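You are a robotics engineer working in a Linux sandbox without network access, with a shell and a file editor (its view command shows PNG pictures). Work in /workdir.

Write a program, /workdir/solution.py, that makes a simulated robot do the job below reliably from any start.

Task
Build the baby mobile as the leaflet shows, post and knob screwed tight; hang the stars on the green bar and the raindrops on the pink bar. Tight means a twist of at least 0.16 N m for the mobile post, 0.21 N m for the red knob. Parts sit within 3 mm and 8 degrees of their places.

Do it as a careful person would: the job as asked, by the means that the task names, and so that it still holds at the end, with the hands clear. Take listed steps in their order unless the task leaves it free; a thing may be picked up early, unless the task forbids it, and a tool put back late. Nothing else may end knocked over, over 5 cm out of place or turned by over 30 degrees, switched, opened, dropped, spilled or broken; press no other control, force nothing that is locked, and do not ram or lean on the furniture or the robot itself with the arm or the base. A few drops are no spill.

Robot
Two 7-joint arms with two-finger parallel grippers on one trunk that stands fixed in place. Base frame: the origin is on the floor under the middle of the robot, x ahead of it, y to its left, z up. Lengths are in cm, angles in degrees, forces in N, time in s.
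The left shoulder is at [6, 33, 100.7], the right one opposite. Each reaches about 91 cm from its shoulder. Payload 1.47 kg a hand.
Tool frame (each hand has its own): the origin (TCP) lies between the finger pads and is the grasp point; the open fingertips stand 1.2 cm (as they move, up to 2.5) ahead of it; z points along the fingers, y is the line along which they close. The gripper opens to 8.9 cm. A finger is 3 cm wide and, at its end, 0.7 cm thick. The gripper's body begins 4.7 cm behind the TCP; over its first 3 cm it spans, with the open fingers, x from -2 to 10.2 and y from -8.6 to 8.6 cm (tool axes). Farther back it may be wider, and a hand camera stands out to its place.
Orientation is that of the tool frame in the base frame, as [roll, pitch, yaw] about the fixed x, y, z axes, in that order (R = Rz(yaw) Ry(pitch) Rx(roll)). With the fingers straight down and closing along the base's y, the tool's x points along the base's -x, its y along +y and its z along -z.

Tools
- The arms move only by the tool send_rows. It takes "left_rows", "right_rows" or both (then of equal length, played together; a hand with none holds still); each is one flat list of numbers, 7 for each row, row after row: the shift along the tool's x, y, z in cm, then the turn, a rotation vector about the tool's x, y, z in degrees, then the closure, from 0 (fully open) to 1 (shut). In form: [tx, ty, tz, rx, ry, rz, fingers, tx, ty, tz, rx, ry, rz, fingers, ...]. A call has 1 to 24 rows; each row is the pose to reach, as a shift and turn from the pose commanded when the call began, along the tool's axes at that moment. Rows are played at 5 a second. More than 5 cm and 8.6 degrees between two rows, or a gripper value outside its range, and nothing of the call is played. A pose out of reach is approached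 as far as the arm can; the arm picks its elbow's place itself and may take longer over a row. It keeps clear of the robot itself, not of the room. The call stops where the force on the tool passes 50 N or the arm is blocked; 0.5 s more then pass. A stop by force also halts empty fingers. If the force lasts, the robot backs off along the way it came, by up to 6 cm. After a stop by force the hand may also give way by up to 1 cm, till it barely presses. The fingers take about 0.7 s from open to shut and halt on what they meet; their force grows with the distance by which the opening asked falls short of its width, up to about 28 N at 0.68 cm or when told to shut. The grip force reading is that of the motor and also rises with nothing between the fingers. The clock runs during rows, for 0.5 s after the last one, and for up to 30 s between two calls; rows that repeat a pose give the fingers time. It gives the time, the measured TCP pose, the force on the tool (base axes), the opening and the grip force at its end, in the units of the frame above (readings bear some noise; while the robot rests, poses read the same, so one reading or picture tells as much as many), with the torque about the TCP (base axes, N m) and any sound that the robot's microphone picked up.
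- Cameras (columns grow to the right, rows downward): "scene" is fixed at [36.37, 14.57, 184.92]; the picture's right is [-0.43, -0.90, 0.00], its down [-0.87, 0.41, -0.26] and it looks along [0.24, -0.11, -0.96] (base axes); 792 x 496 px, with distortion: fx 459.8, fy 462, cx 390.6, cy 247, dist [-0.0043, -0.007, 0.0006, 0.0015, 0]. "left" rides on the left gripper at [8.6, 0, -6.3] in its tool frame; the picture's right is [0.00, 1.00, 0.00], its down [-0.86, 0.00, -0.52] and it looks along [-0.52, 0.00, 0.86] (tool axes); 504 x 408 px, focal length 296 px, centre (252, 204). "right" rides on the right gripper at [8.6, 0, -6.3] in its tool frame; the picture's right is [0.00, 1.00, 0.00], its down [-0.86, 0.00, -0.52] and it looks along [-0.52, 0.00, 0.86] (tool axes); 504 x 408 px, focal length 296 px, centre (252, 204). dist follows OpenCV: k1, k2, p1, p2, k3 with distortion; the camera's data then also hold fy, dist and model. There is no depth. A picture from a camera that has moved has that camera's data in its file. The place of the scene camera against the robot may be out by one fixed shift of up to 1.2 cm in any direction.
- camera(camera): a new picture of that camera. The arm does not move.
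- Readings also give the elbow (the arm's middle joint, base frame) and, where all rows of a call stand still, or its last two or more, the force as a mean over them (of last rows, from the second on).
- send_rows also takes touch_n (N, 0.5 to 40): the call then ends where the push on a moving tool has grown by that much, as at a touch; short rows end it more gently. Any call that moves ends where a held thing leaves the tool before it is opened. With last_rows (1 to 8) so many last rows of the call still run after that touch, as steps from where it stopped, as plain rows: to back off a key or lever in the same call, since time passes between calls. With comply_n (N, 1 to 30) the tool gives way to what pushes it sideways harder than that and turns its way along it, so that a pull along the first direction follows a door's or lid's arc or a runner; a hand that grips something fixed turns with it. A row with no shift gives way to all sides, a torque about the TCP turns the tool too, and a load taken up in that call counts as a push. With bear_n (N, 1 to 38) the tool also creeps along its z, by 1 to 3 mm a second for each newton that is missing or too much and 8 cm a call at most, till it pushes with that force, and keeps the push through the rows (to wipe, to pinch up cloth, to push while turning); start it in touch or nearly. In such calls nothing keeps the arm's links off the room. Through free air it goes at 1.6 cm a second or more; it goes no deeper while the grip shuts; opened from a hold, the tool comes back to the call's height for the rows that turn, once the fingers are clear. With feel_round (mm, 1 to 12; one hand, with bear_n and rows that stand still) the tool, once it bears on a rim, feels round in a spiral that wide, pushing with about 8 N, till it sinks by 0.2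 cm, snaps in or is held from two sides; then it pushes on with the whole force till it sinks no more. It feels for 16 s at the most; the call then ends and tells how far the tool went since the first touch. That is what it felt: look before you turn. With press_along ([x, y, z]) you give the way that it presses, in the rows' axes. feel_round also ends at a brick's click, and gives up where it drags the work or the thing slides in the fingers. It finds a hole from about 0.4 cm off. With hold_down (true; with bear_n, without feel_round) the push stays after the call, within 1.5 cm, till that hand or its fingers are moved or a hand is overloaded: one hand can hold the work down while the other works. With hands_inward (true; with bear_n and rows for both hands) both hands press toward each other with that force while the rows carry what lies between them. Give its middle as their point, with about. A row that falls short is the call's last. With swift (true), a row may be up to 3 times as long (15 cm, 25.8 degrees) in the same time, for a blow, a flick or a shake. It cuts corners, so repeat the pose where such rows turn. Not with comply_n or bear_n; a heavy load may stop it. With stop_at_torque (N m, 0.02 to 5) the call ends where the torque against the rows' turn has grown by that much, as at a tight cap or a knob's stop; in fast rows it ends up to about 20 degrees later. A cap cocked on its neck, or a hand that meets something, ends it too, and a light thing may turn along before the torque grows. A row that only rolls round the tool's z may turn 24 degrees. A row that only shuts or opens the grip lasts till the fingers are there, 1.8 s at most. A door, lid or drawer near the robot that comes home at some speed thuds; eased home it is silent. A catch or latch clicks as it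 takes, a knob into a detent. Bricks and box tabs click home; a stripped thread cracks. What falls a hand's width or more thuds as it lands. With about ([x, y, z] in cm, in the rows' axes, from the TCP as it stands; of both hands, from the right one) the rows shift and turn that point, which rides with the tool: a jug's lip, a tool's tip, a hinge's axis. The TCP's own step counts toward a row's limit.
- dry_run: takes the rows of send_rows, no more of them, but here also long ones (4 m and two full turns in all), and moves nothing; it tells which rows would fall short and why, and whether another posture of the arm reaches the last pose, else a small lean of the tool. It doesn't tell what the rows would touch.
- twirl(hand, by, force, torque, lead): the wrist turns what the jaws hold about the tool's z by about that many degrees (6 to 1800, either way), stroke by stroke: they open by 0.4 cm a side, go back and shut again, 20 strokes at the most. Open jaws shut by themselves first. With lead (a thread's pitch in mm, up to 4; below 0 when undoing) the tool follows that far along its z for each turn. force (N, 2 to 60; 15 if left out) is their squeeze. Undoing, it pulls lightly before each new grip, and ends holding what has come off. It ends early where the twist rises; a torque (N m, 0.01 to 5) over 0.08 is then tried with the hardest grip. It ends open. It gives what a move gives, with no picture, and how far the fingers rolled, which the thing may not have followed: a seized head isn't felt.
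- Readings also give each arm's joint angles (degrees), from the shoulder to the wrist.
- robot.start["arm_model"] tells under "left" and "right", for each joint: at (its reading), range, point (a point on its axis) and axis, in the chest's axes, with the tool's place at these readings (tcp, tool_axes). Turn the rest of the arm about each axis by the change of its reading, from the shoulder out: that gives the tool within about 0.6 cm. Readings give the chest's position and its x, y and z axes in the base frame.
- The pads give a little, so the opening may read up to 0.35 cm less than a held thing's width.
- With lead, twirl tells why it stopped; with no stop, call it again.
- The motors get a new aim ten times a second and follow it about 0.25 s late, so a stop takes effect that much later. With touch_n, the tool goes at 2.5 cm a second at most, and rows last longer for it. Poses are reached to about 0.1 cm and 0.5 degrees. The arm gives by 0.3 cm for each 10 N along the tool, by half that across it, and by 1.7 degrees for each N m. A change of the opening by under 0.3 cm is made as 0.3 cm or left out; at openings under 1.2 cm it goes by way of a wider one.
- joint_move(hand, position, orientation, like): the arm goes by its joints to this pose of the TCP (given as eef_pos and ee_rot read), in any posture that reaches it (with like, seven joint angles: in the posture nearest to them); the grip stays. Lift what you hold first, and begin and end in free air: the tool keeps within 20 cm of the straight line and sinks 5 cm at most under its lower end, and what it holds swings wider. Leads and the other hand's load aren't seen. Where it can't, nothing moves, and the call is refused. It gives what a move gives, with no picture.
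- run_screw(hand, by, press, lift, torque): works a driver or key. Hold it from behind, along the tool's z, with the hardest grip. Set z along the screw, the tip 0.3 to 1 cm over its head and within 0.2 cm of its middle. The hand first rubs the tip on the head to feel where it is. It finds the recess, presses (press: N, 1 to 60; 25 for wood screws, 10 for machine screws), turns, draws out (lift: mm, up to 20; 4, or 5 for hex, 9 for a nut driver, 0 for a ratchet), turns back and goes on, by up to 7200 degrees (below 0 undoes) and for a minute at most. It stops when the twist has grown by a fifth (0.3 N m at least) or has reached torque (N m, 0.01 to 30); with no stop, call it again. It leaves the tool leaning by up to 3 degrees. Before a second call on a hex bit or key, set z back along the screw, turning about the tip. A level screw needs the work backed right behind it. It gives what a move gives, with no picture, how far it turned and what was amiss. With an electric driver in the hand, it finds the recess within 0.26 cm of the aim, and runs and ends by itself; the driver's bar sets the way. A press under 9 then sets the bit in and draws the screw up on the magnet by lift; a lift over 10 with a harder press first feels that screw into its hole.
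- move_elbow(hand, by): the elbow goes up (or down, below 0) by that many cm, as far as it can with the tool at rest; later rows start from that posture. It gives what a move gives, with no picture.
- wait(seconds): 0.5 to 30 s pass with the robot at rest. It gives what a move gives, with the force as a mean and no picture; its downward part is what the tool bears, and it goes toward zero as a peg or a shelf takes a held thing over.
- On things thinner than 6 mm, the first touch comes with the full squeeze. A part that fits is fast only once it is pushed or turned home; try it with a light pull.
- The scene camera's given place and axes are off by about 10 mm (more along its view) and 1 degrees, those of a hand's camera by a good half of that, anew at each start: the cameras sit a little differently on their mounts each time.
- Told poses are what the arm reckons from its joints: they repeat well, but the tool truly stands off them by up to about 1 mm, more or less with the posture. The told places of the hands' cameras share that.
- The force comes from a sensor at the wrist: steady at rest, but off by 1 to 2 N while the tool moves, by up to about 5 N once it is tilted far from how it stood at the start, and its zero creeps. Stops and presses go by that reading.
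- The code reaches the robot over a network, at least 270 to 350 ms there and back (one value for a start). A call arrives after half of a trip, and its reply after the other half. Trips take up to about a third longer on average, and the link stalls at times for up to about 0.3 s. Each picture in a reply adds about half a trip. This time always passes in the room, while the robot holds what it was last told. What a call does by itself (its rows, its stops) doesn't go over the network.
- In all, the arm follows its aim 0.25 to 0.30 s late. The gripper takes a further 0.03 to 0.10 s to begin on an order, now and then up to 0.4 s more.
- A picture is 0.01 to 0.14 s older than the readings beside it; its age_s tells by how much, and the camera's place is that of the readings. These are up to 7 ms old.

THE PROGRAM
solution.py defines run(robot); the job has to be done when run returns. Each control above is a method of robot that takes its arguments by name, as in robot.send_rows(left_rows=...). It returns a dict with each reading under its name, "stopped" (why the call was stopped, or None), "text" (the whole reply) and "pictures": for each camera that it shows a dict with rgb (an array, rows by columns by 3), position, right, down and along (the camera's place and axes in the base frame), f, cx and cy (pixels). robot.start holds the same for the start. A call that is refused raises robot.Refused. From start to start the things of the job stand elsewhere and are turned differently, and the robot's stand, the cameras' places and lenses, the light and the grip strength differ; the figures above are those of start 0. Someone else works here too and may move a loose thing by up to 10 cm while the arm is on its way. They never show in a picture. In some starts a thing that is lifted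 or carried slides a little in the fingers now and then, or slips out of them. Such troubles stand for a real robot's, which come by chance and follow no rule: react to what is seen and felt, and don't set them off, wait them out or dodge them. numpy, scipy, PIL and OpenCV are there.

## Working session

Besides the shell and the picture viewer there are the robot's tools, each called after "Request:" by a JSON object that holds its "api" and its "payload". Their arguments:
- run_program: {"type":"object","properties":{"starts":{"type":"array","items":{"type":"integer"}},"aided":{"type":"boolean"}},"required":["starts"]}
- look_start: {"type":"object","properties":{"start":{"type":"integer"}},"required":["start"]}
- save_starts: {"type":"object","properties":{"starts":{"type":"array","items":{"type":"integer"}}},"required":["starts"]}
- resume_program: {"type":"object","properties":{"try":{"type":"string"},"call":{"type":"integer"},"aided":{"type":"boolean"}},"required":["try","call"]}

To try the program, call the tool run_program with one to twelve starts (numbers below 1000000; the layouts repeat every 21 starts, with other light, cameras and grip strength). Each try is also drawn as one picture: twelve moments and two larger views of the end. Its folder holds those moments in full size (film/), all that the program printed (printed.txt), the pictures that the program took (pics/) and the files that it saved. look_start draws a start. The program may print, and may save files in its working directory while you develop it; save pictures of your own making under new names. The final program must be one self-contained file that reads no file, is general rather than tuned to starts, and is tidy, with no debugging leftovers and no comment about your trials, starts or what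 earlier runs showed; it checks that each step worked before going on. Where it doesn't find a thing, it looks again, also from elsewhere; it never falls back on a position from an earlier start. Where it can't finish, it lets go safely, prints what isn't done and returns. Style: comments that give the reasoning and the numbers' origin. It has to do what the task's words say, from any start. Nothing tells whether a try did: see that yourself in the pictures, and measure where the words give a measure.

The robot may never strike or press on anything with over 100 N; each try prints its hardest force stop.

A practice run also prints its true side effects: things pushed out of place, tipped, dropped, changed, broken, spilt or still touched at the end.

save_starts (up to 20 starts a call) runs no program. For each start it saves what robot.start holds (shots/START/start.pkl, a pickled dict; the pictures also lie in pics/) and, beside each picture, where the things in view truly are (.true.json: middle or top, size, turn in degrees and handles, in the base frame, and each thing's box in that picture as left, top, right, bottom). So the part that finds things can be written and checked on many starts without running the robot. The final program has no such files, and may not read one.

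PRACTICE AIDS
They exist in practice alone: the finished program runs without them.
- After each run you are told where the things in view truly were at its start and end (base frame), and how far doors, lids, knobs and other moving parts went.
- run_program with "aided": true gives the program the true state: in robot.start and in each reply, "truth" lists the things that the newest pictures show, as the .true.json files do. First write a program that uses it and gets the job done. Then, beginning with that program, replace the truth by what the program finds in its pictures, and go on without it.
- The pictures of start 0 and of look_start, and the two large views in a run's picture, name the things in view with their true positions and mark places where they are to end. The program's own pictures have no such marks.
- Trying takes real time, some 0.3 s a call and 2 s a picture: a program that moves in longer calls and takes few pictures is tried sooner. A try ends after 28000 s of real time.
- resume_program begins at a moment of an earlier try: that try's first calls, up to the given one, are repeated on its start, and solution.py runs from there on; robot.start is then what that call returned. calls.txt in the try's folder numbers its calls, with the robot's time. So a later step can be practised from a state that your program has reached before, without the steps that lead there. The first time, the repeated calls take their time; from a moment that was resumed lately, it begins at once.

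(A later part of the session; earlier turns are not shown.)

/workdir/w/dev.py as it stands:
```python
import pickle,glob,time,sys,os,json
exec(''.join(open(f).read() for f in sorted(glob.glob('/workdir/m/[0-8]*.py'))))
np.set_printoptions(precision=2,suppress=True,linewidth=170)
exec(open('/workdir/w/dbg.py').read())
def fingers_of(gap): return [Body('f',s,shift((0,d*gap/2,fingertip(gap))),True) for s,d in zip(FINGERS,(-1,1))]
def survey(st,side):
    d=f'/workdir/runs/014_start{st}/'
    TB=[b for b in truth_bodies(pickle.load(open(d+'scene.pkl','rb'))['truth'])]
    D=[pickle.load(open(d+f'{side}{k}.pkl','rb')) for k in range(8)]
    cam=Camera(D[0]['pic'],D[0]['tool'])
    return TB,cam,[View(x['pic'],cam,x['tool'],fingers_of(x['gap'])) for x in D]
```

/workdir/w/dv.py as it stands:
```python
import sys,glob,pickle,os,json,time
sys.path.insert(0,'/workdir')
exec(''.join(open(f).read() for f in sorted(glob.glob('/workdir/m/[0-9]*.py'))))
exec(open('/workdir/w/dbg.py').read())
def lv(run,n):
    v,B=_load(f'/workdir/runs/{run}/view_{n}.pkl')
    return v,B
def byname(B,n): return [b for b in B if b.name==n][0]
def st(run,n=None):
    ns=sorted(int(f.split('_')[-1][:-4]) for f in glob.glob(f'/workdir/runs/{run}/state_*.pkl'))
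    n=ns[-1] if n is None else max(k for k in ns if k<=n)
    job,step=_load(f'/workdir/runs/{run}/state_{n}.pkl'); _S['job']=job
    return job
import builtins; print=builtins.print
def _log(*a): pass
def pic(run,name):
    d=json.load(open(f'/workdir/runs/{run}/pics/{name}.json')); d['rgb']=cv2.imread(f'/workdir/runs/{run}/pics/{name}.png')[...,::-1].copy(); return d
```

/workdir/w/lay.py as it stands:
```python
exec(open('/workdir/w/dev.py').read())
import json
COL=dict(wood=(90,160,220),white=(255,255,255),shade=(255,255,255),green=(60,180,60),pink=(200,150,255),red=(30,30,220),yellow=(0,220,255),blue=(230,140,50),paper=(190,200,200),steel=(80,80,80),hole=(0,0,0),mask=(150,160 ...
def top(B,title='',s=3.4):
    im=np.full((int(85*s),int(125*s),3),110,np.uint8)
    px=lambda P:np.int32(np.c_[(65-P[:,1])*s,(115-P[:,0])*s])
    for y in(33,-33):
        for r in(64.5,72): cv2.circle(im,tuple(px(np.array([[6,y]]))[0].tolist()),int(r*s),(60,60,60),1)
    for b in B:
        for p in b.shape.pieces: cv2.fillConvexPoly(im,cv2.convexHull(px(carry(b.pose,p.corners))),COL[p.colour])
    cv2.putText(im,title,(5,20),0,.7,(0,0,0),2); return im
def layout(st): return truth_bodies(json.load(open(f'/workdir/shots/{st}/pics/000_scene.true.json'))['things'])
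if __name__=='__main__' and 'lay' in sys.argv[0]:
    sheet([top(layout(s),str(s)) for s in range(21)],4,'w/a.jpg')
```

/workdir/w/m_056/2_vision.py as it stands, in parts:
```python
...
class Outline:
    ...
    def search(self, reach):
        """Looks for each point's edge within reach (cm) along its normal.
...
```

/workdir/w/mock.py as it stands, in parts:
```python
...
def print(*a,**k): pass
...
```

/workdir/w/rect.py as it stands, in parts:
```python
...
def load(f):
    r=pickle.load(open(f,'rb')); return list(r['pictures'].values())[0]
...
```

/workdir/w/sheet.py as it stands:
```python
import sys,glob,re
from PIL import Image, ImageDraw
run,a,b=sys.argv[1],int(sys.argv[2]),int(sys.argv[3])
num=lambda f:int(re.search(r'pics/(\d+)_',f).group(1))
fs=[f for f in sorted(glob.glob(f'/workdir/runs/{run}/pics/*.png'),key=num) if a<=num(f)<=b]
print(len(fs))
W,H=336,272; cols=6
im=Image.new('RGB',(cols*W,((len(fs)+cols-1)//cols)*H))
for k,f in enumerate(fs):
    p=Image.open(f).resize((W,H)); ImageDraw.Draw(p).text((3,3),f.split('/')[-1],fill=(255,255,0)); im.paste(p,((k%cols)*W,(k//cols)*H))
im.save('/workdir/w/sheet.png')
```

```bash
cd /workdir && python w/slips.py 2>&1 | cut -c1-170 | tail -130
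```

```text
pink bar  h   4.9 032_start109 2098 at [65. 35.] edge -11 mob 26 moved [-0.  0.] dt 3 line < take < move_aside < f
green bar h   4.9 046_start164  285 at [53. 33.] edge -4 mob 29 moved [0. 0.] dt 3 line < take < fetch < stack
green bar h   5.0 050_start193   71 at [61. 23.] edge -8 mob 30 moved [-1. -3.] dt 6 go set_down < move_aside < c
pink bar  h   5.1 053_start201  455 at [63. 53.] edge -9 mob 37 moved [-1. -0.] dt 4 line < take < fetch < stack
green bar h   5.1 043_start170  502 at [67. 47.] edge -9 mob 26 moved [-0. -0.] dt 4 line < take < fetch < stack
green bar h   5.1 043_start160   70 at [54. 13.] edge -6 mob 29 moved [1. 0.] dt 4 line < take < move_aside < c
pink bar  h   5.1 032_start109 1455 at [65. 35.] edge -11 mob 26 moved [-0.  0.] dt 3 line < take < move_aside < f
pink bar  h   5.1 032_start109 1565 at [65. 35.] edge -11 mob 26 moved [-0.  0.] dt 4 line < take < move_aside < f
pink bar  h   5.3 049_start183  117 at [77. 17.] edge -29 mob 19 moved [-0.  0.] dt 5 go set_down < move_aside < c
pink bar  h   5.5 058_start243  519 at [71. 43.] edge -17 mob 29 moved [-2.  6.] dt 13 go turn_over < stack
pink bar  h   6.4 053_start206  502 at [65. 28.] edge -16 mob 24 moved [-4.  3.] dt 10 go bring < stack
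pink bar  h   7.3 046_start162   92 at [74. 20.] edge -26 mob 19 moved [ 2. -1.] dt 6 go set_down < move_aside < c
green bar h   9.5 046_start164  315 at [58. 28.] edge -10 mob 23 moved [-4.  4.] dt 7 go bring < stack
green bar h   9.7 053_start201  387 at [67. 36.] edge -14 mob 21 moved [-4.  6.] dt 7 go bring < stack
green bar h  11.0 042_start144  398 at [58. 18.] edge -9 mob 16 moved [-4.  6.] dt 7 go bring < stack
pink bar  h  12.4 049_start187  344 at [70. 30.] edge -14 mob 25 moved [-2.  3.] dt 10 go bring < stack
pink bar  h  13.5 046_start161  476 at [66. 31.] edge -18 mob 35 moved [-1.  4.] dt 9 go bring < stack
pink bar  h  14.5 032_start109  421 at [67. 33.] edge -13 mob 25 moved [-2. -3.] dt 8 go bring < stack
pink bar  h  23.7 046_start162  401 at [89. 36.] edge -30 mob 41 moved [  2. -10.] dt 12 go bring < stack
green bar h  25.2 058_start236  406 at [61.  3.] edge -12 mob 0 moved [-0.  0.] dt 26 feel < lower < stack
pink bar  h  27.0 058_start243  486 at [70. 44.] edge -16 mob 29 moved [1. 5.] dt 11 go bring < stack
green bar h  32.0 058_start236  314 at [64.  4.] edge -16 mob 4 moved [-3.  8.] dt 13 go bring < stack
knob      h   1.0 058_start245  492 at [67. 30.] edge -19 mob 34 moved [-0.  1.] dt 15 feel < set_down < move_aside
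knob      h   1.0 058_start244  261 at [67. 10.] edge -19 mob 17 moved [1. 2.] dt 15 feel < set_down < move_aside
knob      h   3.8 058_start245  536 at [67. 32.] edge -19 mob 35 moved [-1. -0.] dt 5 line < take < move_aside < f
knob      h   3.8 049_start187  131 at [65. 25.] edge -11 mob 20 moved [12. -8.] dt 13 feel < set_down < move_aside
knob      h   3.9 042_start141  565 at [50.  5.] edge -2 mob 9 moved [-1. -1.] dt 3 line < take < move_aside < f
knob      h   4.6 046_start162  471 at [50.  5.] edge -2 mob 11 moved [ 2. -5.] dt 3 line < take < move_aside < f
knob      h   4.7 050_start191  488 at [75. 31.] edge -16 mob 13 moved [ 1. -1.] dt 3 line < take < move_aside < f
knob      h   4.9 030_start101  445 at [63. 34.] edge -14 mob 28 moved [-4.  1.] dt 9 go set_down < move_aside < f
knob      h   4.9 046_start171  460 at [63. 25.] edge -14 mob 27 moved [5. 2.] dt 4 line < take < fetch < start_
knob      h   5.0 032_start109  186 at [60. 55.] edge -5 mob 46 moved [-6. -9.] dt 19 feel < set_down < move_aside
knob      h   5.0 050_start193  178 at [63. 48.] edge -10 mob 43 moved None dt 11 go set_down < move_aside < c
knob      h   5.0 042_start138  597 at [72. 35.] edge -18 mob 22 moved [ 0. -1.] dt 4 line < take < fetch < start_
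knob      h   5.1 042_start148  331 at [65. 30.] edge -17 mob 26 moved [-7. -7.] dt 5 go set_down < move_aside < f
knob      h   5.1 058_start240  179 at [67. 30.] edge -19 mob 27 moved [ 0. -2.] dt 10 go set_down < move_aside < c
knob      h   7.7 046_start162  507 at [60. 34.] edge -11 mob 28 moved None dt 12 go set_down < move_aside < f
knob      h  12.0 049_start182  581 at [70. 19.] edge -22 mob 25 moved [-3. -5.] dt 8 go bring < start_thread < sc
knob      h  12.9 058_start238  518 at [73. 31.] edge -25 mob 22 moved [  9. -12.] dt 8 go bring < start_knob < scre
knob      h  13.1 043_start156  405 at [63. 39.] edge -15 mob 34 moved [ 14. -26.] dt 7 go bring < start_thread < sc
knob      h  16.2 058_start245  458 at [72. 19.] edge -24 mob 26 moved [5. 3.] dt 11 go bring < start_knob < scre
knob      h  17.9 058_start240  617 at [71. 11.] edge -23 mob 20 moved [4. 8.] dt 13 go bring < start_knob < scre
knob      h  18.6 049_start182  636 at [62. 20.] edge -14 mob 22 moved [-11.   5.] dt 8 go bring < start_thread < sc
knob      h  19.1 058_start244  593 at [72.  7.] edge -23 mob 18 moved [-6. 11.] dt 11 go bring < start_knob < scre
knob      h  19.8 058_start242  498 at [72. 11.] edge -23 mob 18 moved [-8.  5.] dt 9 go bring < start_knob < scre
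knob      h  21.8 058_start238  397 at [70. 26.] edge -22 mob 16 moved [10. -7.] dt 17 go bring < start_knob < scre
knob      h  22.7 049_start187  510 at [63. 28.] edge -9 mob 22 moved None dt 8 go bring < start_thread < sc
knob      h  23.1 043_start152  463 at [61. 25.] edge -12 mob 22 moved [  4. -14.] dt 8 go bring < start_thread < sc
knob      h  25.6 058_start244  697 at [56. -2.] edge -8 mob 0 moved None dt 29 feel < lower < start_knob < 
knob      h  27.5 058_start242  532 at [59. 20.] edge -11 mob 21 moved [13. -4.] dt 14 go bring < start_knob < scre
knob      h  27.9 058_start238  579 at [66. 24.] edge -18 mob 12 moved [-12.   4.] dt 14 go bring < start_knob < scre
knob      h  29.5 058_start246  472 at [51.  5.] edge -3 mob 10 moved [ 7. 16.] dt 17 go bring < start_knob < scre
knob      h  30.0 058_start238  464 at [77. 17.] edge -28 mob 15 moved [ 7. 19.] dt 14 go bring < start_knob < scre
knob      h  36.4 058_start240  685 at [44. 47.] edge 5 mob 51 moved None dt 188 go set_down < move_aside < f
foot      h  -0.1 042_start138  179 at [74.  6.] edge -21 mob 0 moved [ 2. -1.] dt 6 feel < slide_foot < place_fo
foot      h   0.1 042_start138  149 at [78.  3.] edge -25 mob 0 moved [ 0. -0.] dt 5 feel < slide_foot < place_fo
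post      h   3.7 058_start242  124 at [65. 18.] edge -16 mob 20 moved [ 6. -2.] dt 7 go set_down < move_aside < f
post      h   3.9 053_start205  123 at [76. 36.] edge -27 mob 37 moved [ 1. -3.] dt 7 go set_down < move_aside < f
post      h   4.0 053_start206   72 at [80. 11.] edge -31 mob 19 moved [ 2. -7.] dt 7 go set_down < move_aside < f
post      h   5.0 032_start123  143 at [62. 50.] edge -13 mob 47 moved [0. 1.] dt 3 line < take < move_aside < f
post      h   5.0 041_start137  176 at [60. 53.] edge -6 mob 54 moved [-0.  0.] dt 4 line < take < move_aside < f
post      h   5.1 053_start206  125 at [60. 55.] edge -12 mob 50 moved [-0.  0.] dt 4 line < take < move_aside < f
post      h   5.1 058_start243  147 at [56.  7.] edge -3 mob 11 moved [ 1. -0.] dt 5 line < take < move_aside < f
post      h   5.1 046_start162  137 at [79. 31.] edge -30 mob 31 moved [-0.  0.] dt 4 go set_down < move_aside < f
post      h   5.1 046_start171  136 at [62. 25.] edge -14 mob 28 moved [-0.  0.] dt 3 line < take < move_aside < f
post      h   5.2 058_start243  179 at [57.  7.] edge -4 mob 11 moved [-0. -1.] dt 4 line < take < move_aside < f
post      h   5.3 050_start196   93 at [60. 15.] edge -11 mob 5 moved None dt 10 go set_down < move_aside < f
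post      h   5.8 058_start248  123 at [63. 46.] edge -14 mob 41 moved [ 6. -1.] dt 10 go bring < start_post < scre
post      h   6.8 046_start165   94 at [83. 17.] edge -35 mob 28 moved [ 8. -2.] dt 7 go set_down < move_aside < f
post      h   7.3 032_start112   71 at [60. 16.] edge -11 mob 22 moved [ 3. -1.] dt 5 go set_down < move_aside < c
post      h   8.0 041_start137  127 at [83. 23.] edge -34 mob 36 moved [ 6. -6.] dt 7 go set_down < move_aside < f
post      h   8.0 058_start240  221 at [69. 34.] edge -21 mob 31 moved [ 2. -5.] dt 9 go set_down < move_aside < f
post      h   8.1 041_start137  240 at [60. 41.] edge -11 mob 43 moved [0. 8.] dt 15 go bring < start_thread < sc
raindrop  h   3.2 058_start243 1229 at [ 70. -11.] edge -16 mob 27 moved [ 4. -4.] dt 8 go bring < hang
raindrop  h   3.5 050_start200  882 at [ 58. -31.] edge -10 mob 31 moved [ 1. -2.] dt 8 go bring < hang
raindrop  h   4.7 049_start179  962 at [ 73. -23.] edge -25 mob 27 moved [ 0. -0.] dt 4 line < take < fetch < hang
raindrop  h   4.9 043_start160  967 at [ 72. -30.] edge -23 mob 32 moved [2. 0.] dt 4 line < take < fetch < hang
raindrop  h   4.9 046_start164 1052 at [53. -1.] edge -4 mob 15 moved [ 1. -2.] dt 8 go bring < hang
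raindrop  h   4.9 053_start202  974 at [ 72. -30.] edge -23 mob 32 moved [0. 0.] dt 4 line < take < fetch < hang
raindrop  h   4.9 032_start112  771 at [ 55. -36.] edge -6 mob 37 moved [ 0. -0.] dt 4 line < take < fetch < hang
raindrop  h  10.7 049_start188  760 at [ 54. -13.] edge -5 mob 21 moved None dt 9 go bring < hang
raindrop  h  11.8 049_start180  905 at [ 59. -26.] edge -5 mob 43 moved [ 5. -4.] dt 9 go bring < hang
raindrop  h  12.5 053_start205 1013 at [ 63. -13.] edge -14 mob 16 moved [3. 7.] dt 12 go bring < hang
raindrop  h  13.5 058_start246 1021 at [ 68. -10.] edge -19 mob 16 moved [ -0. -13.] dt 16 go bring < hang
raindrop  h  14.2 042_start138 1081 at [66. -2.] edge -13 mob 16 moved [-4. -5.] dt 17 go bring < hang
raindrop  h  14.8 046_start161 1079 at [ 59. -21.] edge -11 mob 19 moved [-3.  8.] dt 11 go bring < hang
raindrop  h  15.3 058_start238 1085 at [61. -2.] edge -13 mob 14 moved [ -4. -15.] dt 36 feel < hang
raindrop  h  15.4 030_start101 1029 at [ 60. -11.] edge -11 mob 16 moved [5. 6.] dt 26 line < settle < hang
raindrop  h  15.4 053_start207  899 at [ 68. -11.] edge -19 mob 16 moved [11.  6.] dt 21 line < settle < hang
raindrop  h  15.4 046_start167  829 at [ 64. -10.] edge -15 mob 16 moved [-9.  5.] dt 11 go bring < hang
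raindrop  h  15.4 043_start153  799 at [57. -7.] edge -8 mob 16 moved [-2.  6.] dt 17 go bring < hang
drum      h   3.0 050_start191  222 at [75.  4.] edge -17 mob 19 moved [4. 6.] dt 6 go set_down < move_aside < c
drum      h   3.5 046_start161  150 at [76. -2.] edge -28 mob 20 moved [ 3. -7.] dt 7 go set_down < move_aside < c
drum      h   4.1 049_start183  173 at [81. 22.] edge -32 mob 25 moved [ 2. -7.] dt 7 go set_down < move_aside < c
drum      h   4.5 053_start203  156 at [66. 14.] edge -17 mob 19 moved [ 4. -5.] dt 8 go set_down < move_aside < c
drum      h   4.8 049_start182  362 at [65. 23.] edge -17 mob 26 moved [-0. -1.] dt 26 go set_down < move_aside < f
drum      h   6.1 058_start246  336 at [63. 46.] edge -15 mob 40 moved [-3.  8.] dt 8 go bring < stack
drum      h  10.8 053_start206  374 at [68. 23.] edge -20 mob 19 moved [-0.  4.] dt 8 go bring < stack
drum      h  11.4 049_start182  393 at [64. 15.] edge -16 mob 19 moved [1. 4.] dt 9 go bring < stack
drum      h  12.4 049_start179  318 at [67. 17.] edge -18 mob 20 moved [1. 4.] dt 10 go bring < stack
drum      h  22.8 058_start244  451 at [64.  5.] edge -16 mob 11 moved [16.  6.] dt 12 go bring < stack
drum      h  26.0 058_start239  355 at [56. -2.] edge -8 mob 0 moved None dt 21 line < settle < lower < stac
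star      h   4.1 053_start208  733 at [ 66. -19.] edge -17 mob 25 moved [ 2. -2.] dt 7 go bring < hang
star      h   4.7 053_start206  966 at [ 59. -11.] edge -10 mob 16 moved [ 0. -0.] dt 4 line < take < fetch < hang
star      h   4.9 042_start138  865 at [ 63. -17.] edge -10 mob 32 moved [3. 1.] dt 17 go set_down < move_aside < f
star      h   4.9 050_start200  668 at [ 59. -22.] edge -11 mob 22 moved [ 1. -0.] dt 4 line < take < fetch < hang
star      h   4.9 030_start101  721 at [ 59. -11.] edge -11 mob 17 moved [0. 0.] dt 4 line < take < fetch < hang
star      h   4.9 050_start195  617 at [ 57. -17.] edge -8 mob 27 moved [0. 0.] dt 4 line < take < fetch < hang
star      h   5.0 032_start112  587 at [ 72. -31.] edge -23 mob 35 moved [ 1. -0.] dt 22 go set_down < move_aside < f
star      h   5.0 049_start183  779 at [ 59. -10.] edge -10 mob 17 moved [ 5. -0.] dt 4 line < take < fetch < hang
star      h   5.5 058_start243  892 at [ 63. -10.] edge -10 mob 26 moved [7. 1.] dt 8 go bring < hang
star      h   8.4 049_start179  774 at [ 64. -32.] edge -16 mob 32 moved [  8. -10.] dt 8 go bring < hang
star      h   9.0 058_start236  778 at [ 66. -16.] edge -17 mob 20 moved [2. 5.] dt 12 go bring < hang
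star      h   9.5 053_start202  685 at [ 63. -19.] edge -15 mob 18 moved [-3.  3.] dt 9 go bring < hang
star      h  11.7 032_start119  681 at [ 57. -19.] edge -8 mob 20 moved [-5.  7.] dt 10 go bring < hang
star      h  12.9 032_start119  713 at [ 58. -21.] edge -9 mob 21 moved [-5.  3.] dt 10 go bring < hang
star      h  15.5 049_start182 1060 at [ 58. -19.] edge -9 mob 17 moved None dt 11 go bring < hang
star      h  16.7 043_start153  652 at [61. -5.] edge -12 mob 14 moved [-4. -8.] dt 25 feel < hang
star      h  16.7 058_start248  800 at [ 68. -10.] edge -19 mob 16 moved [-13.   4.] dt 70 line < settle < hang
star      h  17.6 049_start180  739 at [60.  1.] edge -7 mob 16 moved [11. -5.] dt 23 go bring < hang
```

```bash
cd /workdir && sed -n 1005,1030p runs/060_start254/calls.txt; python w/sheet.py 060_start254 990 1060; cp w/sheet.png w/sheetA.png; sed -n 755,786p runs/060_start259/calls.txt; python w/sheet.py 060_start259 740 790; python - <<'E'
import json,glob,re
for run,a,b in (('060_start254',990,1026),('060_start259',740,783)):
    for f in sorted(glob.glob(f'/workdir/runs/{run}/pics/*.json'),key=lambda f:int(re.search(r'pics/(\d+)_',f).group(1))):
        n=int(re.search(r'pics/(\d+)_',f).group(1))
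        if a<=n<=b:
            j=json.load(open(f)); print(run,f.split('/')[-1],{k:j[k] for k in j if k in('position','along')})
E
```

```text
1005 1907.1 s wait
1006 1907.5 s camera
1007 1911.0 s send_rows
1008 1912.4 s wait
1009 1912.8 s camera
1010 1918.4 s send_rows
1011 1919.8 s wait
1012 1920.1 s camera
1013 1924.5 s send_rows
1014 1925.9 s wait
1015 1926.2 s camera
1016 1931.9 s send_rows
1017 1933.2 s wait
1018 1933.6 s camera
1019 1937.4 s send_rows
1020 1938.8 s wait
1021 1939.1 s camera
1022 1945.7 s send_rows
1023 1946.9 s joint_move
1024 1951.5 s send_rows
1025 1952.8 s move_elbow
1026 1954.2 s wait
1027 1954.5 s camera
1028 1959.1 s send_rows
1029 1960.5 s wait
1030 1960.8 s camera
16
755 1419.1 s send_rows
756 1420.6 s send_rows
757 1421.9 s move_elbow
758 1423.3 s wait
759 1423.6 s camera
760 1429.5 s send_rows
761 1430.7 s send_rows
762 1432.0 s wait
763 1432.3 s camera
764 1436.8 s send_rows
765 1438.1 s wait
766 1438.4 s camera
767 1442.7 s send_rows
768 1444.0 s wait
769 1444.4 s camera
770 1449.8 s send_rows
771 1451.1 s wait
772 1451.5 s camera
773 1455.0 s send_rows
774 1456.3 s wait
775 1456.6 s camera
776 1460.5 s send_rows
777 1461.9 s wait
778 1462.2 s camera
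779 1466.8 s send_rows
780 1468.1 s wait
781 1468.4 s camera
782 1474.2 s send_rows
783 1475.5 s wait
784 1475.9 s camera
785 1479.4 s send_rows
786 1480.8 s wait
8
060_start254 1000_left.json {'position': [71.36, 13.39, 113.05], 'along': [-0.2818, 0.4292, -0.8581]}
060_start254 1005_right.json {'position': [86.49, -33.37, 98.92], 'along': [-0.2797, 0.0373, -0.9594]}
060_start254 1008_right.json {'position': [88.82, -33.6, 90.15], 'along': [-0.2777, 0.0339, -0.9601]}
060_start254 1017_right.json {'position': [89.94, -33.82, 85.45], 'along': [-0.2686, 0.0396, -0.9625]}
060_start254 1020_right.json {'position': [89.91, -33.83, 90.43], 'along': [-0.2681, 0.0398, -0.9625]}
060_start254 1026_scene.json {'position': [39.5, 10.74, 185.25], 'along': [0.3636, -0.1174, -0.9241]}
060_start259 754_left.json {'position': [65.9, 2.22, 112.92], 'along': [-0.1472, 0.4964, -0.8555]}
060_start259 760_right.json {'position': [83.27, -29.97, 97.55], 'along': [-0.518, -0.0492, -0.8539]}
060_start259 763_right.json {'position': [82.96, -29.65, 88.36], 'along': [-0.5101, -0.052, -0.8585]}
060_start259 771_right.json {'position': [83.01, -29.67, 83.21], 'along': [-0.5106, -0.0524, -0.8582]}
060_start259 774_right.json {'position': [82.97, -29.69, 88.27], 'along': [-0.5105, -0.0524, -0.8583]}
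060_start259 783_scene.json {'position': [28.11, -29.54, 187.53], 'along': [0.2334, 0.1151, -0.9655]}
```

View /workdir/w/sheetA.png

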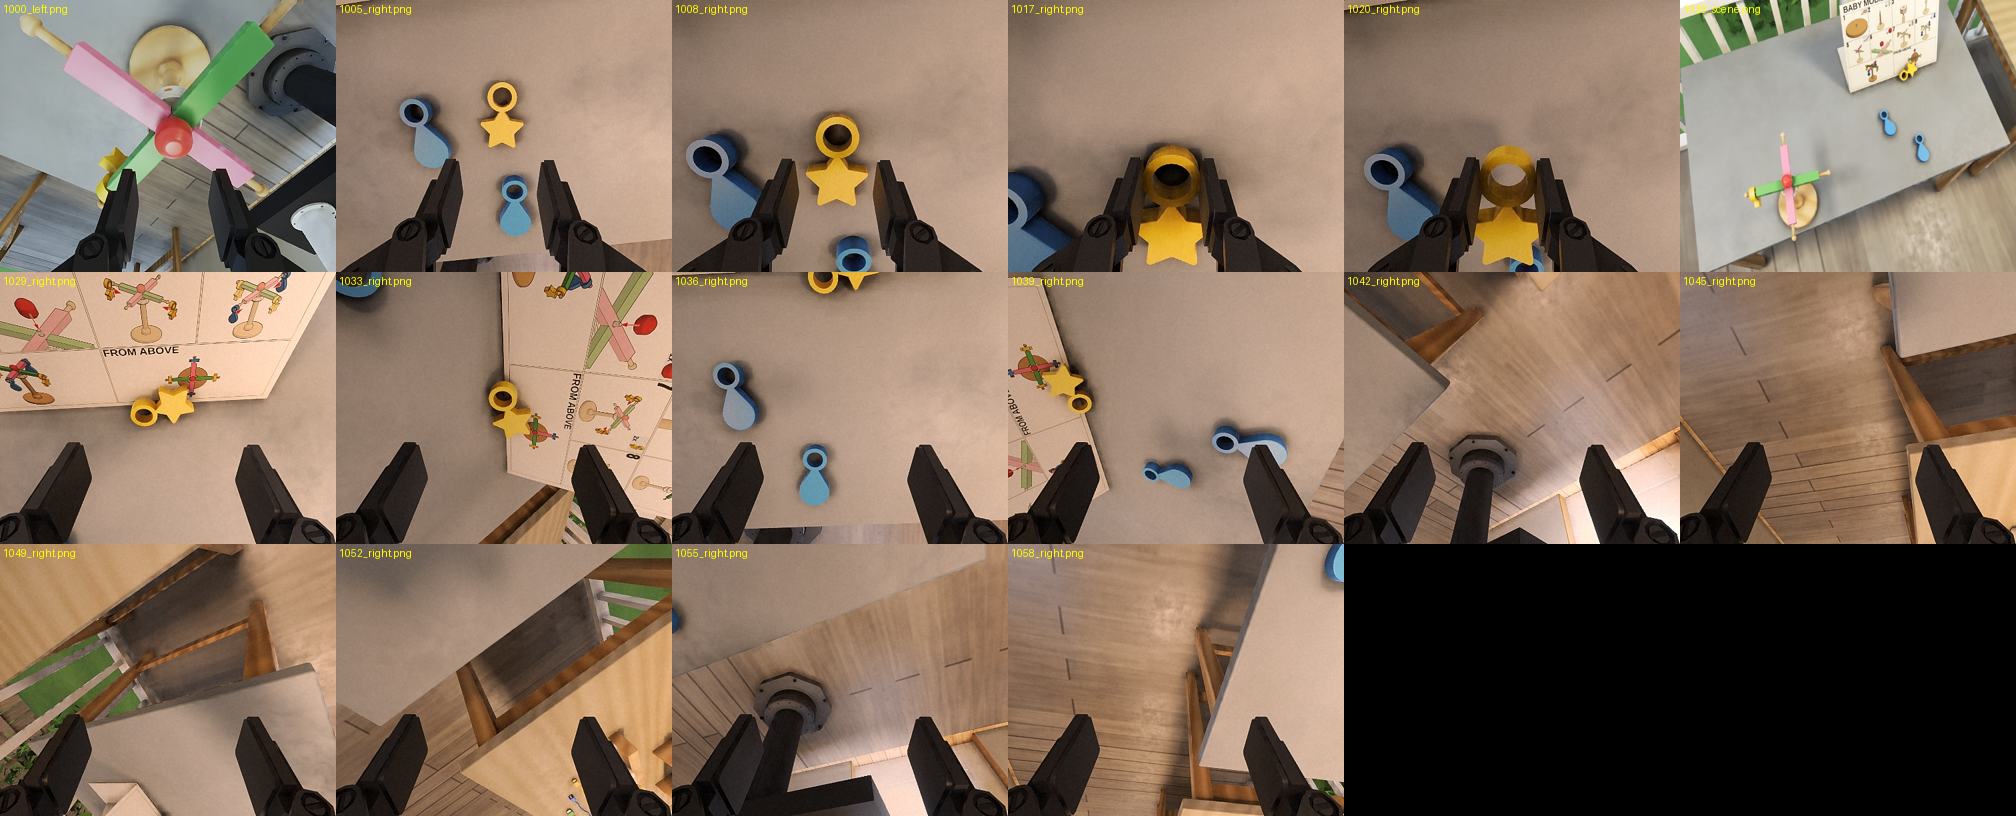

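View /workdir/w/sheet.png

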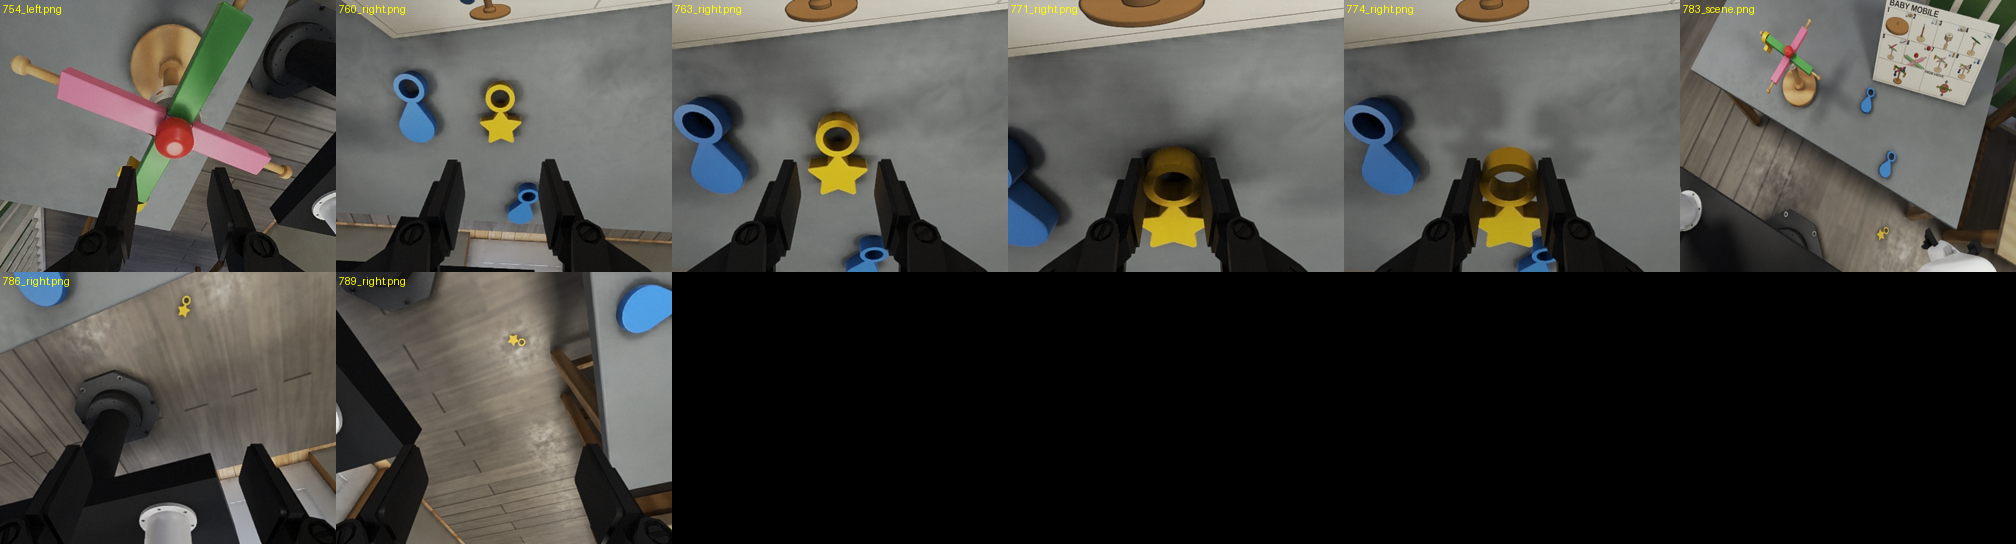

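```bash
cd /workdir && cat w/dv.py; cat w/mock.py | head -80; ls runs/058_start236/state_* | tr '\n' ' '; grep -n "STEP" runs/058_start236/log.txt | tail -12; nproc
```

```text
import sys,glob,pickle,os,json,time
sys.path.insert(0,'/workdir')
exec(''.join(open(f).read() for f in sorted(glob.glob('/workdir/m/[0-9]*.py'))))
exec(open('/workdir/w/dbg.py').read())
def lv(run,n):
    v,B=_load(f'/workdir/runs/{run}/view_{n}.pkl')
    return v,B
def byname(B,n): return [b for b in B if b.name==n][0]
def st(run,n=None):
    ns=sorted(int(f.split('_')[-1][:-4]) for f in glob.glob(f'/workdir/runs/{run}/state_*.pkl'))
    n=ns[-1] if n is None else max(k for k in ns if k<=n)
    job,step=_load(f'/workdir/runs/{run}/state_{n}.pkl'); _S['job']=job
    return job
import builtins; print=builtins.print
def _log(*a): pass
def pic(run,name):
    d=json.load(open(f'/workdir/runs/{run}/pics/{name}.json')); d['rgb']=cv2.imread(f'/workdir/runs/{run}/pics/{name}.png')[...,::-1].copy(); return d
# belief-only simulation of the planner: python w/mock.py seed...   (seed%21 = layout; seed>=21: perturbed + drops)
import sys,glob,pickle,os,json,time,types,traceback
exec(open('/workdir/w/lay.py').read())
LOG=[]
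def log(*a): LOG.append(' '.join(map(str,a)))
def fit(bodies,slacks,views,others=(),reaches=(),camera=None): return [Fit(b.at(b.pose),100,0,0) for b in bodies]
_Arm=Arm
class Arm(_Arm):
    def rest(s): pass
    def look(s): return types.SimpleNamespace(camera=s.camera,tool=s.pose,rgb=np.zeros((1,1,3),np.float32),uncovered=lambda b:1,sample=lambda l,p:np.zeros(1))
    def send(s,poses,**o):
        poses=np.array(poses); J=s.chain.follow(poses,s.joints); s.robot.rows+=len(poses)
        if J is None:
            j,st=s.chain.solve(poses[-1:])
            log('  !follow',s.side,np.round(place(poses[-1]),1),np.round(s.joints),st,[f.name for f in traceback.extract_stack()[-5:-1]])
            if st[0]==np.inf: return None
            J=j
        s.pose,s.joints=poses[-1],J[-1]
        if s.closure<1: s.gap=OPEN*(1-s.closure)
        job=s.robot.job
        if s.held and s.held is not job.mobile and len(poses)>8 and s.robot.drops and s.robot.rng.random()<0.04 and 'touch_n' not in o:
            s.robot.drops-=1; lost=s.unload(); s.gap=0
            where=place(poses[s.robot.rng.integers(len(poses))]); scatter(job,lost,where,4,s.robot.rng,True); lost.sure=False
            log('  DROP',lost.name,np.round(lost.middle),lost.shape.rest_of(lost.pose)); raise Trouble('slipped')
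    def feel(s,goal,step=0.2,force=3.0):
        if step==0.12 and s.held: s.send(straight(s.pose,shift(2.5*Z)@goal,1,2),touch_n=1); return True
        s.send(straight(s.pose,goal,1,2),touch_n=1); return False
    def grip(s,w): s.closure=1.0; s.gap=w; return True
    def park(s): s.pose=s.parking; s.joints=s.chain.solve(s.pose[None])[0][0]; s.parked=True
    def read(s,r):
        if r: _Arm.read(s,r)
        else: s.joints=s.chain.solve(s.pose[None])[0][0]
def scatter(job,b,where,r,rng,anyrest):
    room=Room(job.others(b))
    for k in range(3000):
        p=where*(X+Y)+TABLE*Z+rng.normal(size=3)*(X+Y)*(r*(1+k/100))
        rest=b.shape.rests[rng.integers(len(b.shape.rests)) if anyrest else b.shape.rest_of(b.pose)]
        if b.shape is POST: rest=POST.rests[1]
        if b.shape in (STAR,RAINDROP): rest=b.shape.rests[0]
        pose=shift(p)@turn(rng.uniform(0,360)*Z)@rest
        c=carry(pose,b.shape.centre[None])[0]
        inside=any(o.shape.distance(carry(inverse(o.pose),c[None]))[0]<0 for o in job.others(b))
        if room.body_gap(pose[None],b.shape,False)[0]>0.4 and not inside and job.off_table(p)<(-8 if b.shape is FOOT else -2) and min(level_distance(p,a.chain.shoulder) for a in job.arms)<82 and carry(inverse(job.leaflet.pose),p[None])[0,1]<-2: b.pose=pose; return
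class Robot:
    class Refused(Exception): pass
    def move_elbow(s,**k): return None
_Job=Job
class Job(_Job):
    def survey(s):
        r=s.robot; r.job=s
        for a in s.arms: a.park(); a.fingers(OPEN)
        P=pickle.load(open(f'/workdir/w/lay{r.seed%21}.pkl','rb'))
        for b in s.bodies:
            k=[n for n,p in P].index({'green bar':'green','pink bar':'pink','raindrop':'drop'}.get(b.name,b.name)); b.pose=P.pop(k)[1]; b.sure=True
        pic=r.start['pictures']['scene']; base=carry(s.leaflet.pose,np.array([(x,y,0) for x in(-19,19) for y in(2,17)]))
        s.table=table_sides(View(pic,Camera(pic)),np.vstack([base,*(b.middle for b in s.bodies[1:])]))
        if len(s.table)>200: s.table=np.array([[-1,0,51.],[1,0,-123],[0,1,-64],[0,-1,-66]])
        if r.seed>=21:
            for k in r.rng.choice(10,3,replace=False)+1: scatter(s,s.bodies[k],s.bodies[k].middle,5,r.rng,False)
        r.pics=[top(s.others(),str(r.seed),2.4)]
    def refresh(s,*a): pass
    def scene(s): return None
    def sight(s,b,v): b.sure=True
    def sought(s,b,*a): return Fit(b.at(b.pose),100,0,0)
    def perched(s,*a): return []
    def turned(s,pose,*a): return Fit(s.mobile.at(pose),100,0,0)
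    def lower(s,arm,part,seat,home=0.3): arm.line(s.over_seat(part,seat,0))
    def stroke(s,part,*a): s.builder.send(s.builder.pose@turns(Z,range(20,281,20))); return 280,1.0
    def review(s): pass
    def attempt(s,step,*a):
        def f(*a):
            t=time.process_time()
            try: step(*a)
            except Trouble as e: log('  TROUBLE',step.__name__,e,[f.name for f in traceback.extract_tb(e.__traceback__)][2:]); raise
            finally:
                if time.process_time()-t>25: log('  slow',step.__name__,round(time.process_time()-t))
        ok=_Job.attempt(s,f,*a)
        if step.__name__=='make_room' or not ok: s.robot.pics.append(top(s.others(),'' if ok else 'FAIL',2.4))
        return ok
    def set_down(s,arm,pose): b=arm.held; _Job.set_down(s,arm,pose); log('aside',b.name,arm.side[0],np.round(b.middle[:2]),b.shape.rest_of(pose))
runs/058_start236/state_0.pkl runs/058_start236/state_1019.pkl runs/058_start236/state_1108.pkl runs/058_start236/state_255.pkl runs/058_start236/state_295.pkl runs/058_start236/state_314.pkl runs/058_start236/state_408.pkl runs/058_start236/state_454.pkl runs/058_start236/state_50.pkl runs/058_start236/state_508.pkl runs/058_start236/state_707.pkl runs/058_start236/state_75.pkl runs/058_start236/state_780.pkl runs/058_start236/state_833.pkl runs/058_start236/state_927.pkl 117:[255 470s] === STEP 5 stack drum
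137:[295 548s] === STEP 6 stack green bar
151:[314 584s] === STEP 6 stack green bar
193:[408 780s] === STEP 6 stack green bar
201:[454 875s] === STEP 7 stack pink bar
225:[508 983s] === STEP 8 screw knob  0.21
333:[707 1290s] === STEP 9 hang 
357:[780 1445s] === STEP 9 hang 
374:[833 1549s] === STEP 10 hang 
400:[927 1716s] === STEP 11 hang 
426:[1019 1895s] === STEP 12 hang 
452:[1108 2055s] === STEP 13 review 
2
```

```bash
cd /workdir && cat m/0_head.py; sed -n 268,316p m/6_job.py
```

```text
"""Builds the baby mobile: foot, post, drum, green bar, pink bar, knob, stars, raindrops.

Every part has a solid model. Its outline is fitted to the edges in the pictures, on the table,
in the fingers and on the mobile. A small planner chooses arm, grip and path from those poses.
Each step looks, acts and checks; one that did not work is begun again from a fresh look.

Units are cm, degrees, N and N m. A pose is a 4 x 4 matrix; most functions also take stacks.
"""
import contextlib
import copy
import functools
import itertools
from collections import namedtuple

import cv2
import numpy as np
from scipy.spatial import ConvexHull, cKDTree
from scipy.spatial.transform import Rotation

TABLE = 74.0  # height of the table top
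X, Y, Z = np.eye(3)


class Trouble(Exception):
    """An attempt did not work; its step may be begun again from a fresh look."""


# ---------------------------------------------------------------- geometry

def norm(v):
    return np.linalg.norm(v, axis=-1)


def unit(v):
    return v / np.maximum(norm(v), 1e-9)[..., None]


def ramp(value, zero, one):
    return np.clip((value - zero) / (one - zero), 0, 1)


def wrap(angle, period=360):
    return (angle + period / 2) % period - period / 2


def shift(offset):
    offset = np.asarray(offset, float)
    pose = np.tile(np.eye(4), offset.shape[:-1] + (1, 1))
    pose[..., :3, 3] = offset
    return pose


def turn(rotation_vector):
    vector = np.asarray(rotation_vector, float)
    pose = shift(np.zeros_like(vector))
    pose[..., :3, :3] = Rotation.from_rotvec(vector, degrees=True).as_matrix()
    return pose


def turns(axis, angles):
    return turn(np.outer(angles, axis))


def swing(pose, point, rotation_vector):
    """The pose after a turn about a point, both in the outer frame."""
    return shift(point) @ turn(rotation_vector) @ shift(-point) @ pose


def frame(z, x, origin=(0, 0, 0)):
    z = unit(np.asarray(z, float))
    y = unit(np.cross(z, x))
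    pose = shift(origin)
    pose[:3, :3] = np.column_stack([np.cross(y, z), y, z])
    return pose


def place(pose):
    return pose[..., :3, 3]


def rotation_vector(pose):
    return Rotation.from_matrix(pose[..., :3, :3]).as_rotvec(degrees=True)


def carry(pose, points):
    """Points of the pose's own frame, in the outer frame."""
    return points @ np.swapaxes(pose[..., :3, :3], -1, -2) + place(pose)[..., None, :]


def heading(v):
    return np.degrees(np.arctan2(v[..., 1], v[..., 0]))


def toward(angle):
    return np.array([np.cos(np.radians(angle)), np.sin(np.radians(angle)), 0])


def angle_between(a, b):
    return np.degrees(np.arccos(np.clip(np.sum(unit(a) * unit(b), -1), -1, 1)))


def thin(points, cell):
    """Indices of one point for each grid cell."""
    return np.unique(np.floor(points / cell).astype(int), axis=0, return_index=True)[1]


def grid(reach, cell):
    """Points of a level square grid round the origin."""
    steps = np.arange(-reach, reach, cell)
    return np.stack(np.meshgrid(steps, steps, [0.0]), -1).reshape(-1, 3)


def level_distance(a, b):
    return norm((a - b)[..., :2])


inverse = np.linalg.inv


def alike(a, b, distance, angle):
    return norm(place(a) - place(b)) < distance and norm(rotation_vector(a @ inverse(b))) < angle
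        arm.unload()
        arm.let_go(2.5)

    def start_knob(self, knob, goals):
        """Sets the knob on its stud, where it stays by itself; so either hand and a slanting hold will do."""
        arm, goal = self.fetch(knob, Errand(self.arms, goals, from_above))
        self.bring(arm, goal)
        self.lower(arm, knob, goal.seat, MEETS[KNOB] - 0.4)
        arm.unload()
        arm.let_go(BACK)

    def hover(self, point, width):
        """Opens the builder's fingers over a point; views from opposite sides cancel each other's error."""
        arm = self.builder
        arm.fingers(width + SPARE)
        self.go(arm, arm.upright(point + 3.5 * Z, 40))
        views = [arm.look()]
        arm.roll_to(arm.pose @ turn(-180 * Z), -180)
        return views + [arm.look()]

    def tighten(self, part, torque):
        """Turns a screw, stroke by stroke, till the wrist has felt more than that twist."""
        arm, seat = self.builder, PLACES[part.shape][0]
        over, width = top_hold(part.shape)
        views = self.hover(place(part.pose) + over * Z, width)
        if not self.believe(part, fit([part], [UPRIGHT], views, self.hiding(part))[0]):
            part.sure = self.mobile.sure = False
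            raise Trouble(f'the {part.name} is not where it was')
        self.mobile.pose[:2, 3] = carry(part.pose, over * Z[None])[0, :2]
        height, rolled, twists = max(self.height_over(part, seat), 0), 0, []
        for _ in range(16):
            start = arm.upright(place(self.mobile.pose @ seat) + (over + height) * Z, -140)
            if rolled:
                arm.roll_to(start, -rolled)
            else:
                arm.approach(start)
            # A push keeps the foot from turning, but uses up some of the pads' hold; if the twist
            # falls short, more push and less are tried by turns.
            rolled, twist = self.stroke(part, (5, 8, 3)[len(twists) % 3], torque + 0.07)
            height = max(height - PITCH * rolled / 360, 0)
            twists += [twist] if twist > STIFF else []
            # The reading is good to 0.02 N m. A weak grip may not give all of the margin aimed at.
            if max(twists, default=0) > torque + (0.07 if len(twists) < 3 else 0.03):
                break
        else:
            raise Trouble(f'the {part.name} does not get tight')
        arm.let_go(BACK)
        views = self.hover(place(self.mobile.pose @ seat) + over * Z, width)
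        if part is self.knob:  # the bars may have turned along
```

```bash
cd /workdir && sed -n 80,140p w/mock.py; cat w/lay.py | head -30; time python w/mock.py 7 2>&1 | tail -12
```

```text
    def set_down(s,arm,pose): b=arm.held; _Job.set_down(s,arm,pose); log('aside',b.name,arm.side[0],np.round(b.middle[:2]),b.shape.rest_of(pose))
    def turn_over(s,b): _Job.turn_over(s,b); log('over',np.round(b.middle[:2]),round(heading(b.pose[:3,0])))
    def push(s,b,*a): log('push',b.name,np.round(b.middle[:2])); _Job.push(s,b,*a)
    def slide_foot(s,lane): _Job.slide_foot(s,lane); log('foot',np.round(s.mobile.middle[:2]))
    def move_mobile(s,a,w=0*X): log('turn',round(a),np.round(w[:2]) if w.any() else ''); p=s.mobile.pose; _Job.move_mobile(s,a,w); s.mobile.pose=shift(w)@p@turn(-a*Z)
    def give_up(s): log('FAILED')
import builtins
def print(*a,**k): pass
def go(seed):
    r=Robot(); r.seed=seed; r.start=pickle.load(open(f'/workdir/shots/{seed%21}/start.pkl','rb')); r.rows=0; r.rng=np.random.default_rng(seed); r.drops=2*(seed>=21)
    LOG.clear(); t=time.process_time()
    try: run(r)
    except Exception: log(traceback.format_exc())
    builtins.print(f'#{seed}',f'cpu {time.process_time()-t:.0f} rows {r.rows}:','; '.join(LOG).replace('. ',' ').replace('.]',']'),flush=True)
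    sheet(r.pics,3,f'/workdir/w/mock{seed}.jpg')
    return r
if __name__=='__main__' and 'mock' in sys.argv[0]:
    for s in sys.argv[1:]: go(int(s))
exec(open('/workdir/w/dev.py').read())
import json
COL=dict(wood=(90,160,220),white=(255,255,255),shade=(255,255,255),green=(60,180,60),pink=(200,150,255),red=(30,30,220),yellow=(0,220,255),blue=(230,140,50),paper=(190,200,200),steel=(80,80,80),hole=(0,0,0),mask=(150,160,160))
def top(B,title='',s=3.4):
    im=np.full((int(85*s),int(125*s),3),110,np.uint8)
    px=lambda P:np.int32(np.c_[(65-P[:,1])*s,(115-P[:,0])*s])
    for y in(33,-33):
        for r in(64.5,72): cv2.circle(im,tuple(px(np.array([[6,y]]))[0].tolist()),int(r*s),(60,60,60),1)
    for b in B:
        for p in b.shape.pieces: cv2.fillConvexPoly(im,cv2.convexHull(px(carry(b.pose,p.corners))),COL[p.colour])
    cv2.putText(im,title,(5,20),0,.7,(0,0,0),2); return im
def layout(st): return truth_bodies(json.load(open(f'/workdir/shots/{st}/pics/000_scene.true.json'))['things'])
if __name__=='__main__' and 'lay' in sys.argv[0]:
    sheet([top(layout(s),str(s)) for s in range(21)],4,'w/a.jpg')
#7 cpu 104 rows 1379: foot [63 11]; aside post l [65 42] 0; turn 30 ; turn 90 ; turn 90 ; turn 90 ; turn 90 ; turn 90 
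real	1m37.143s
user	1m45.902s
sys	0m0.319s
```

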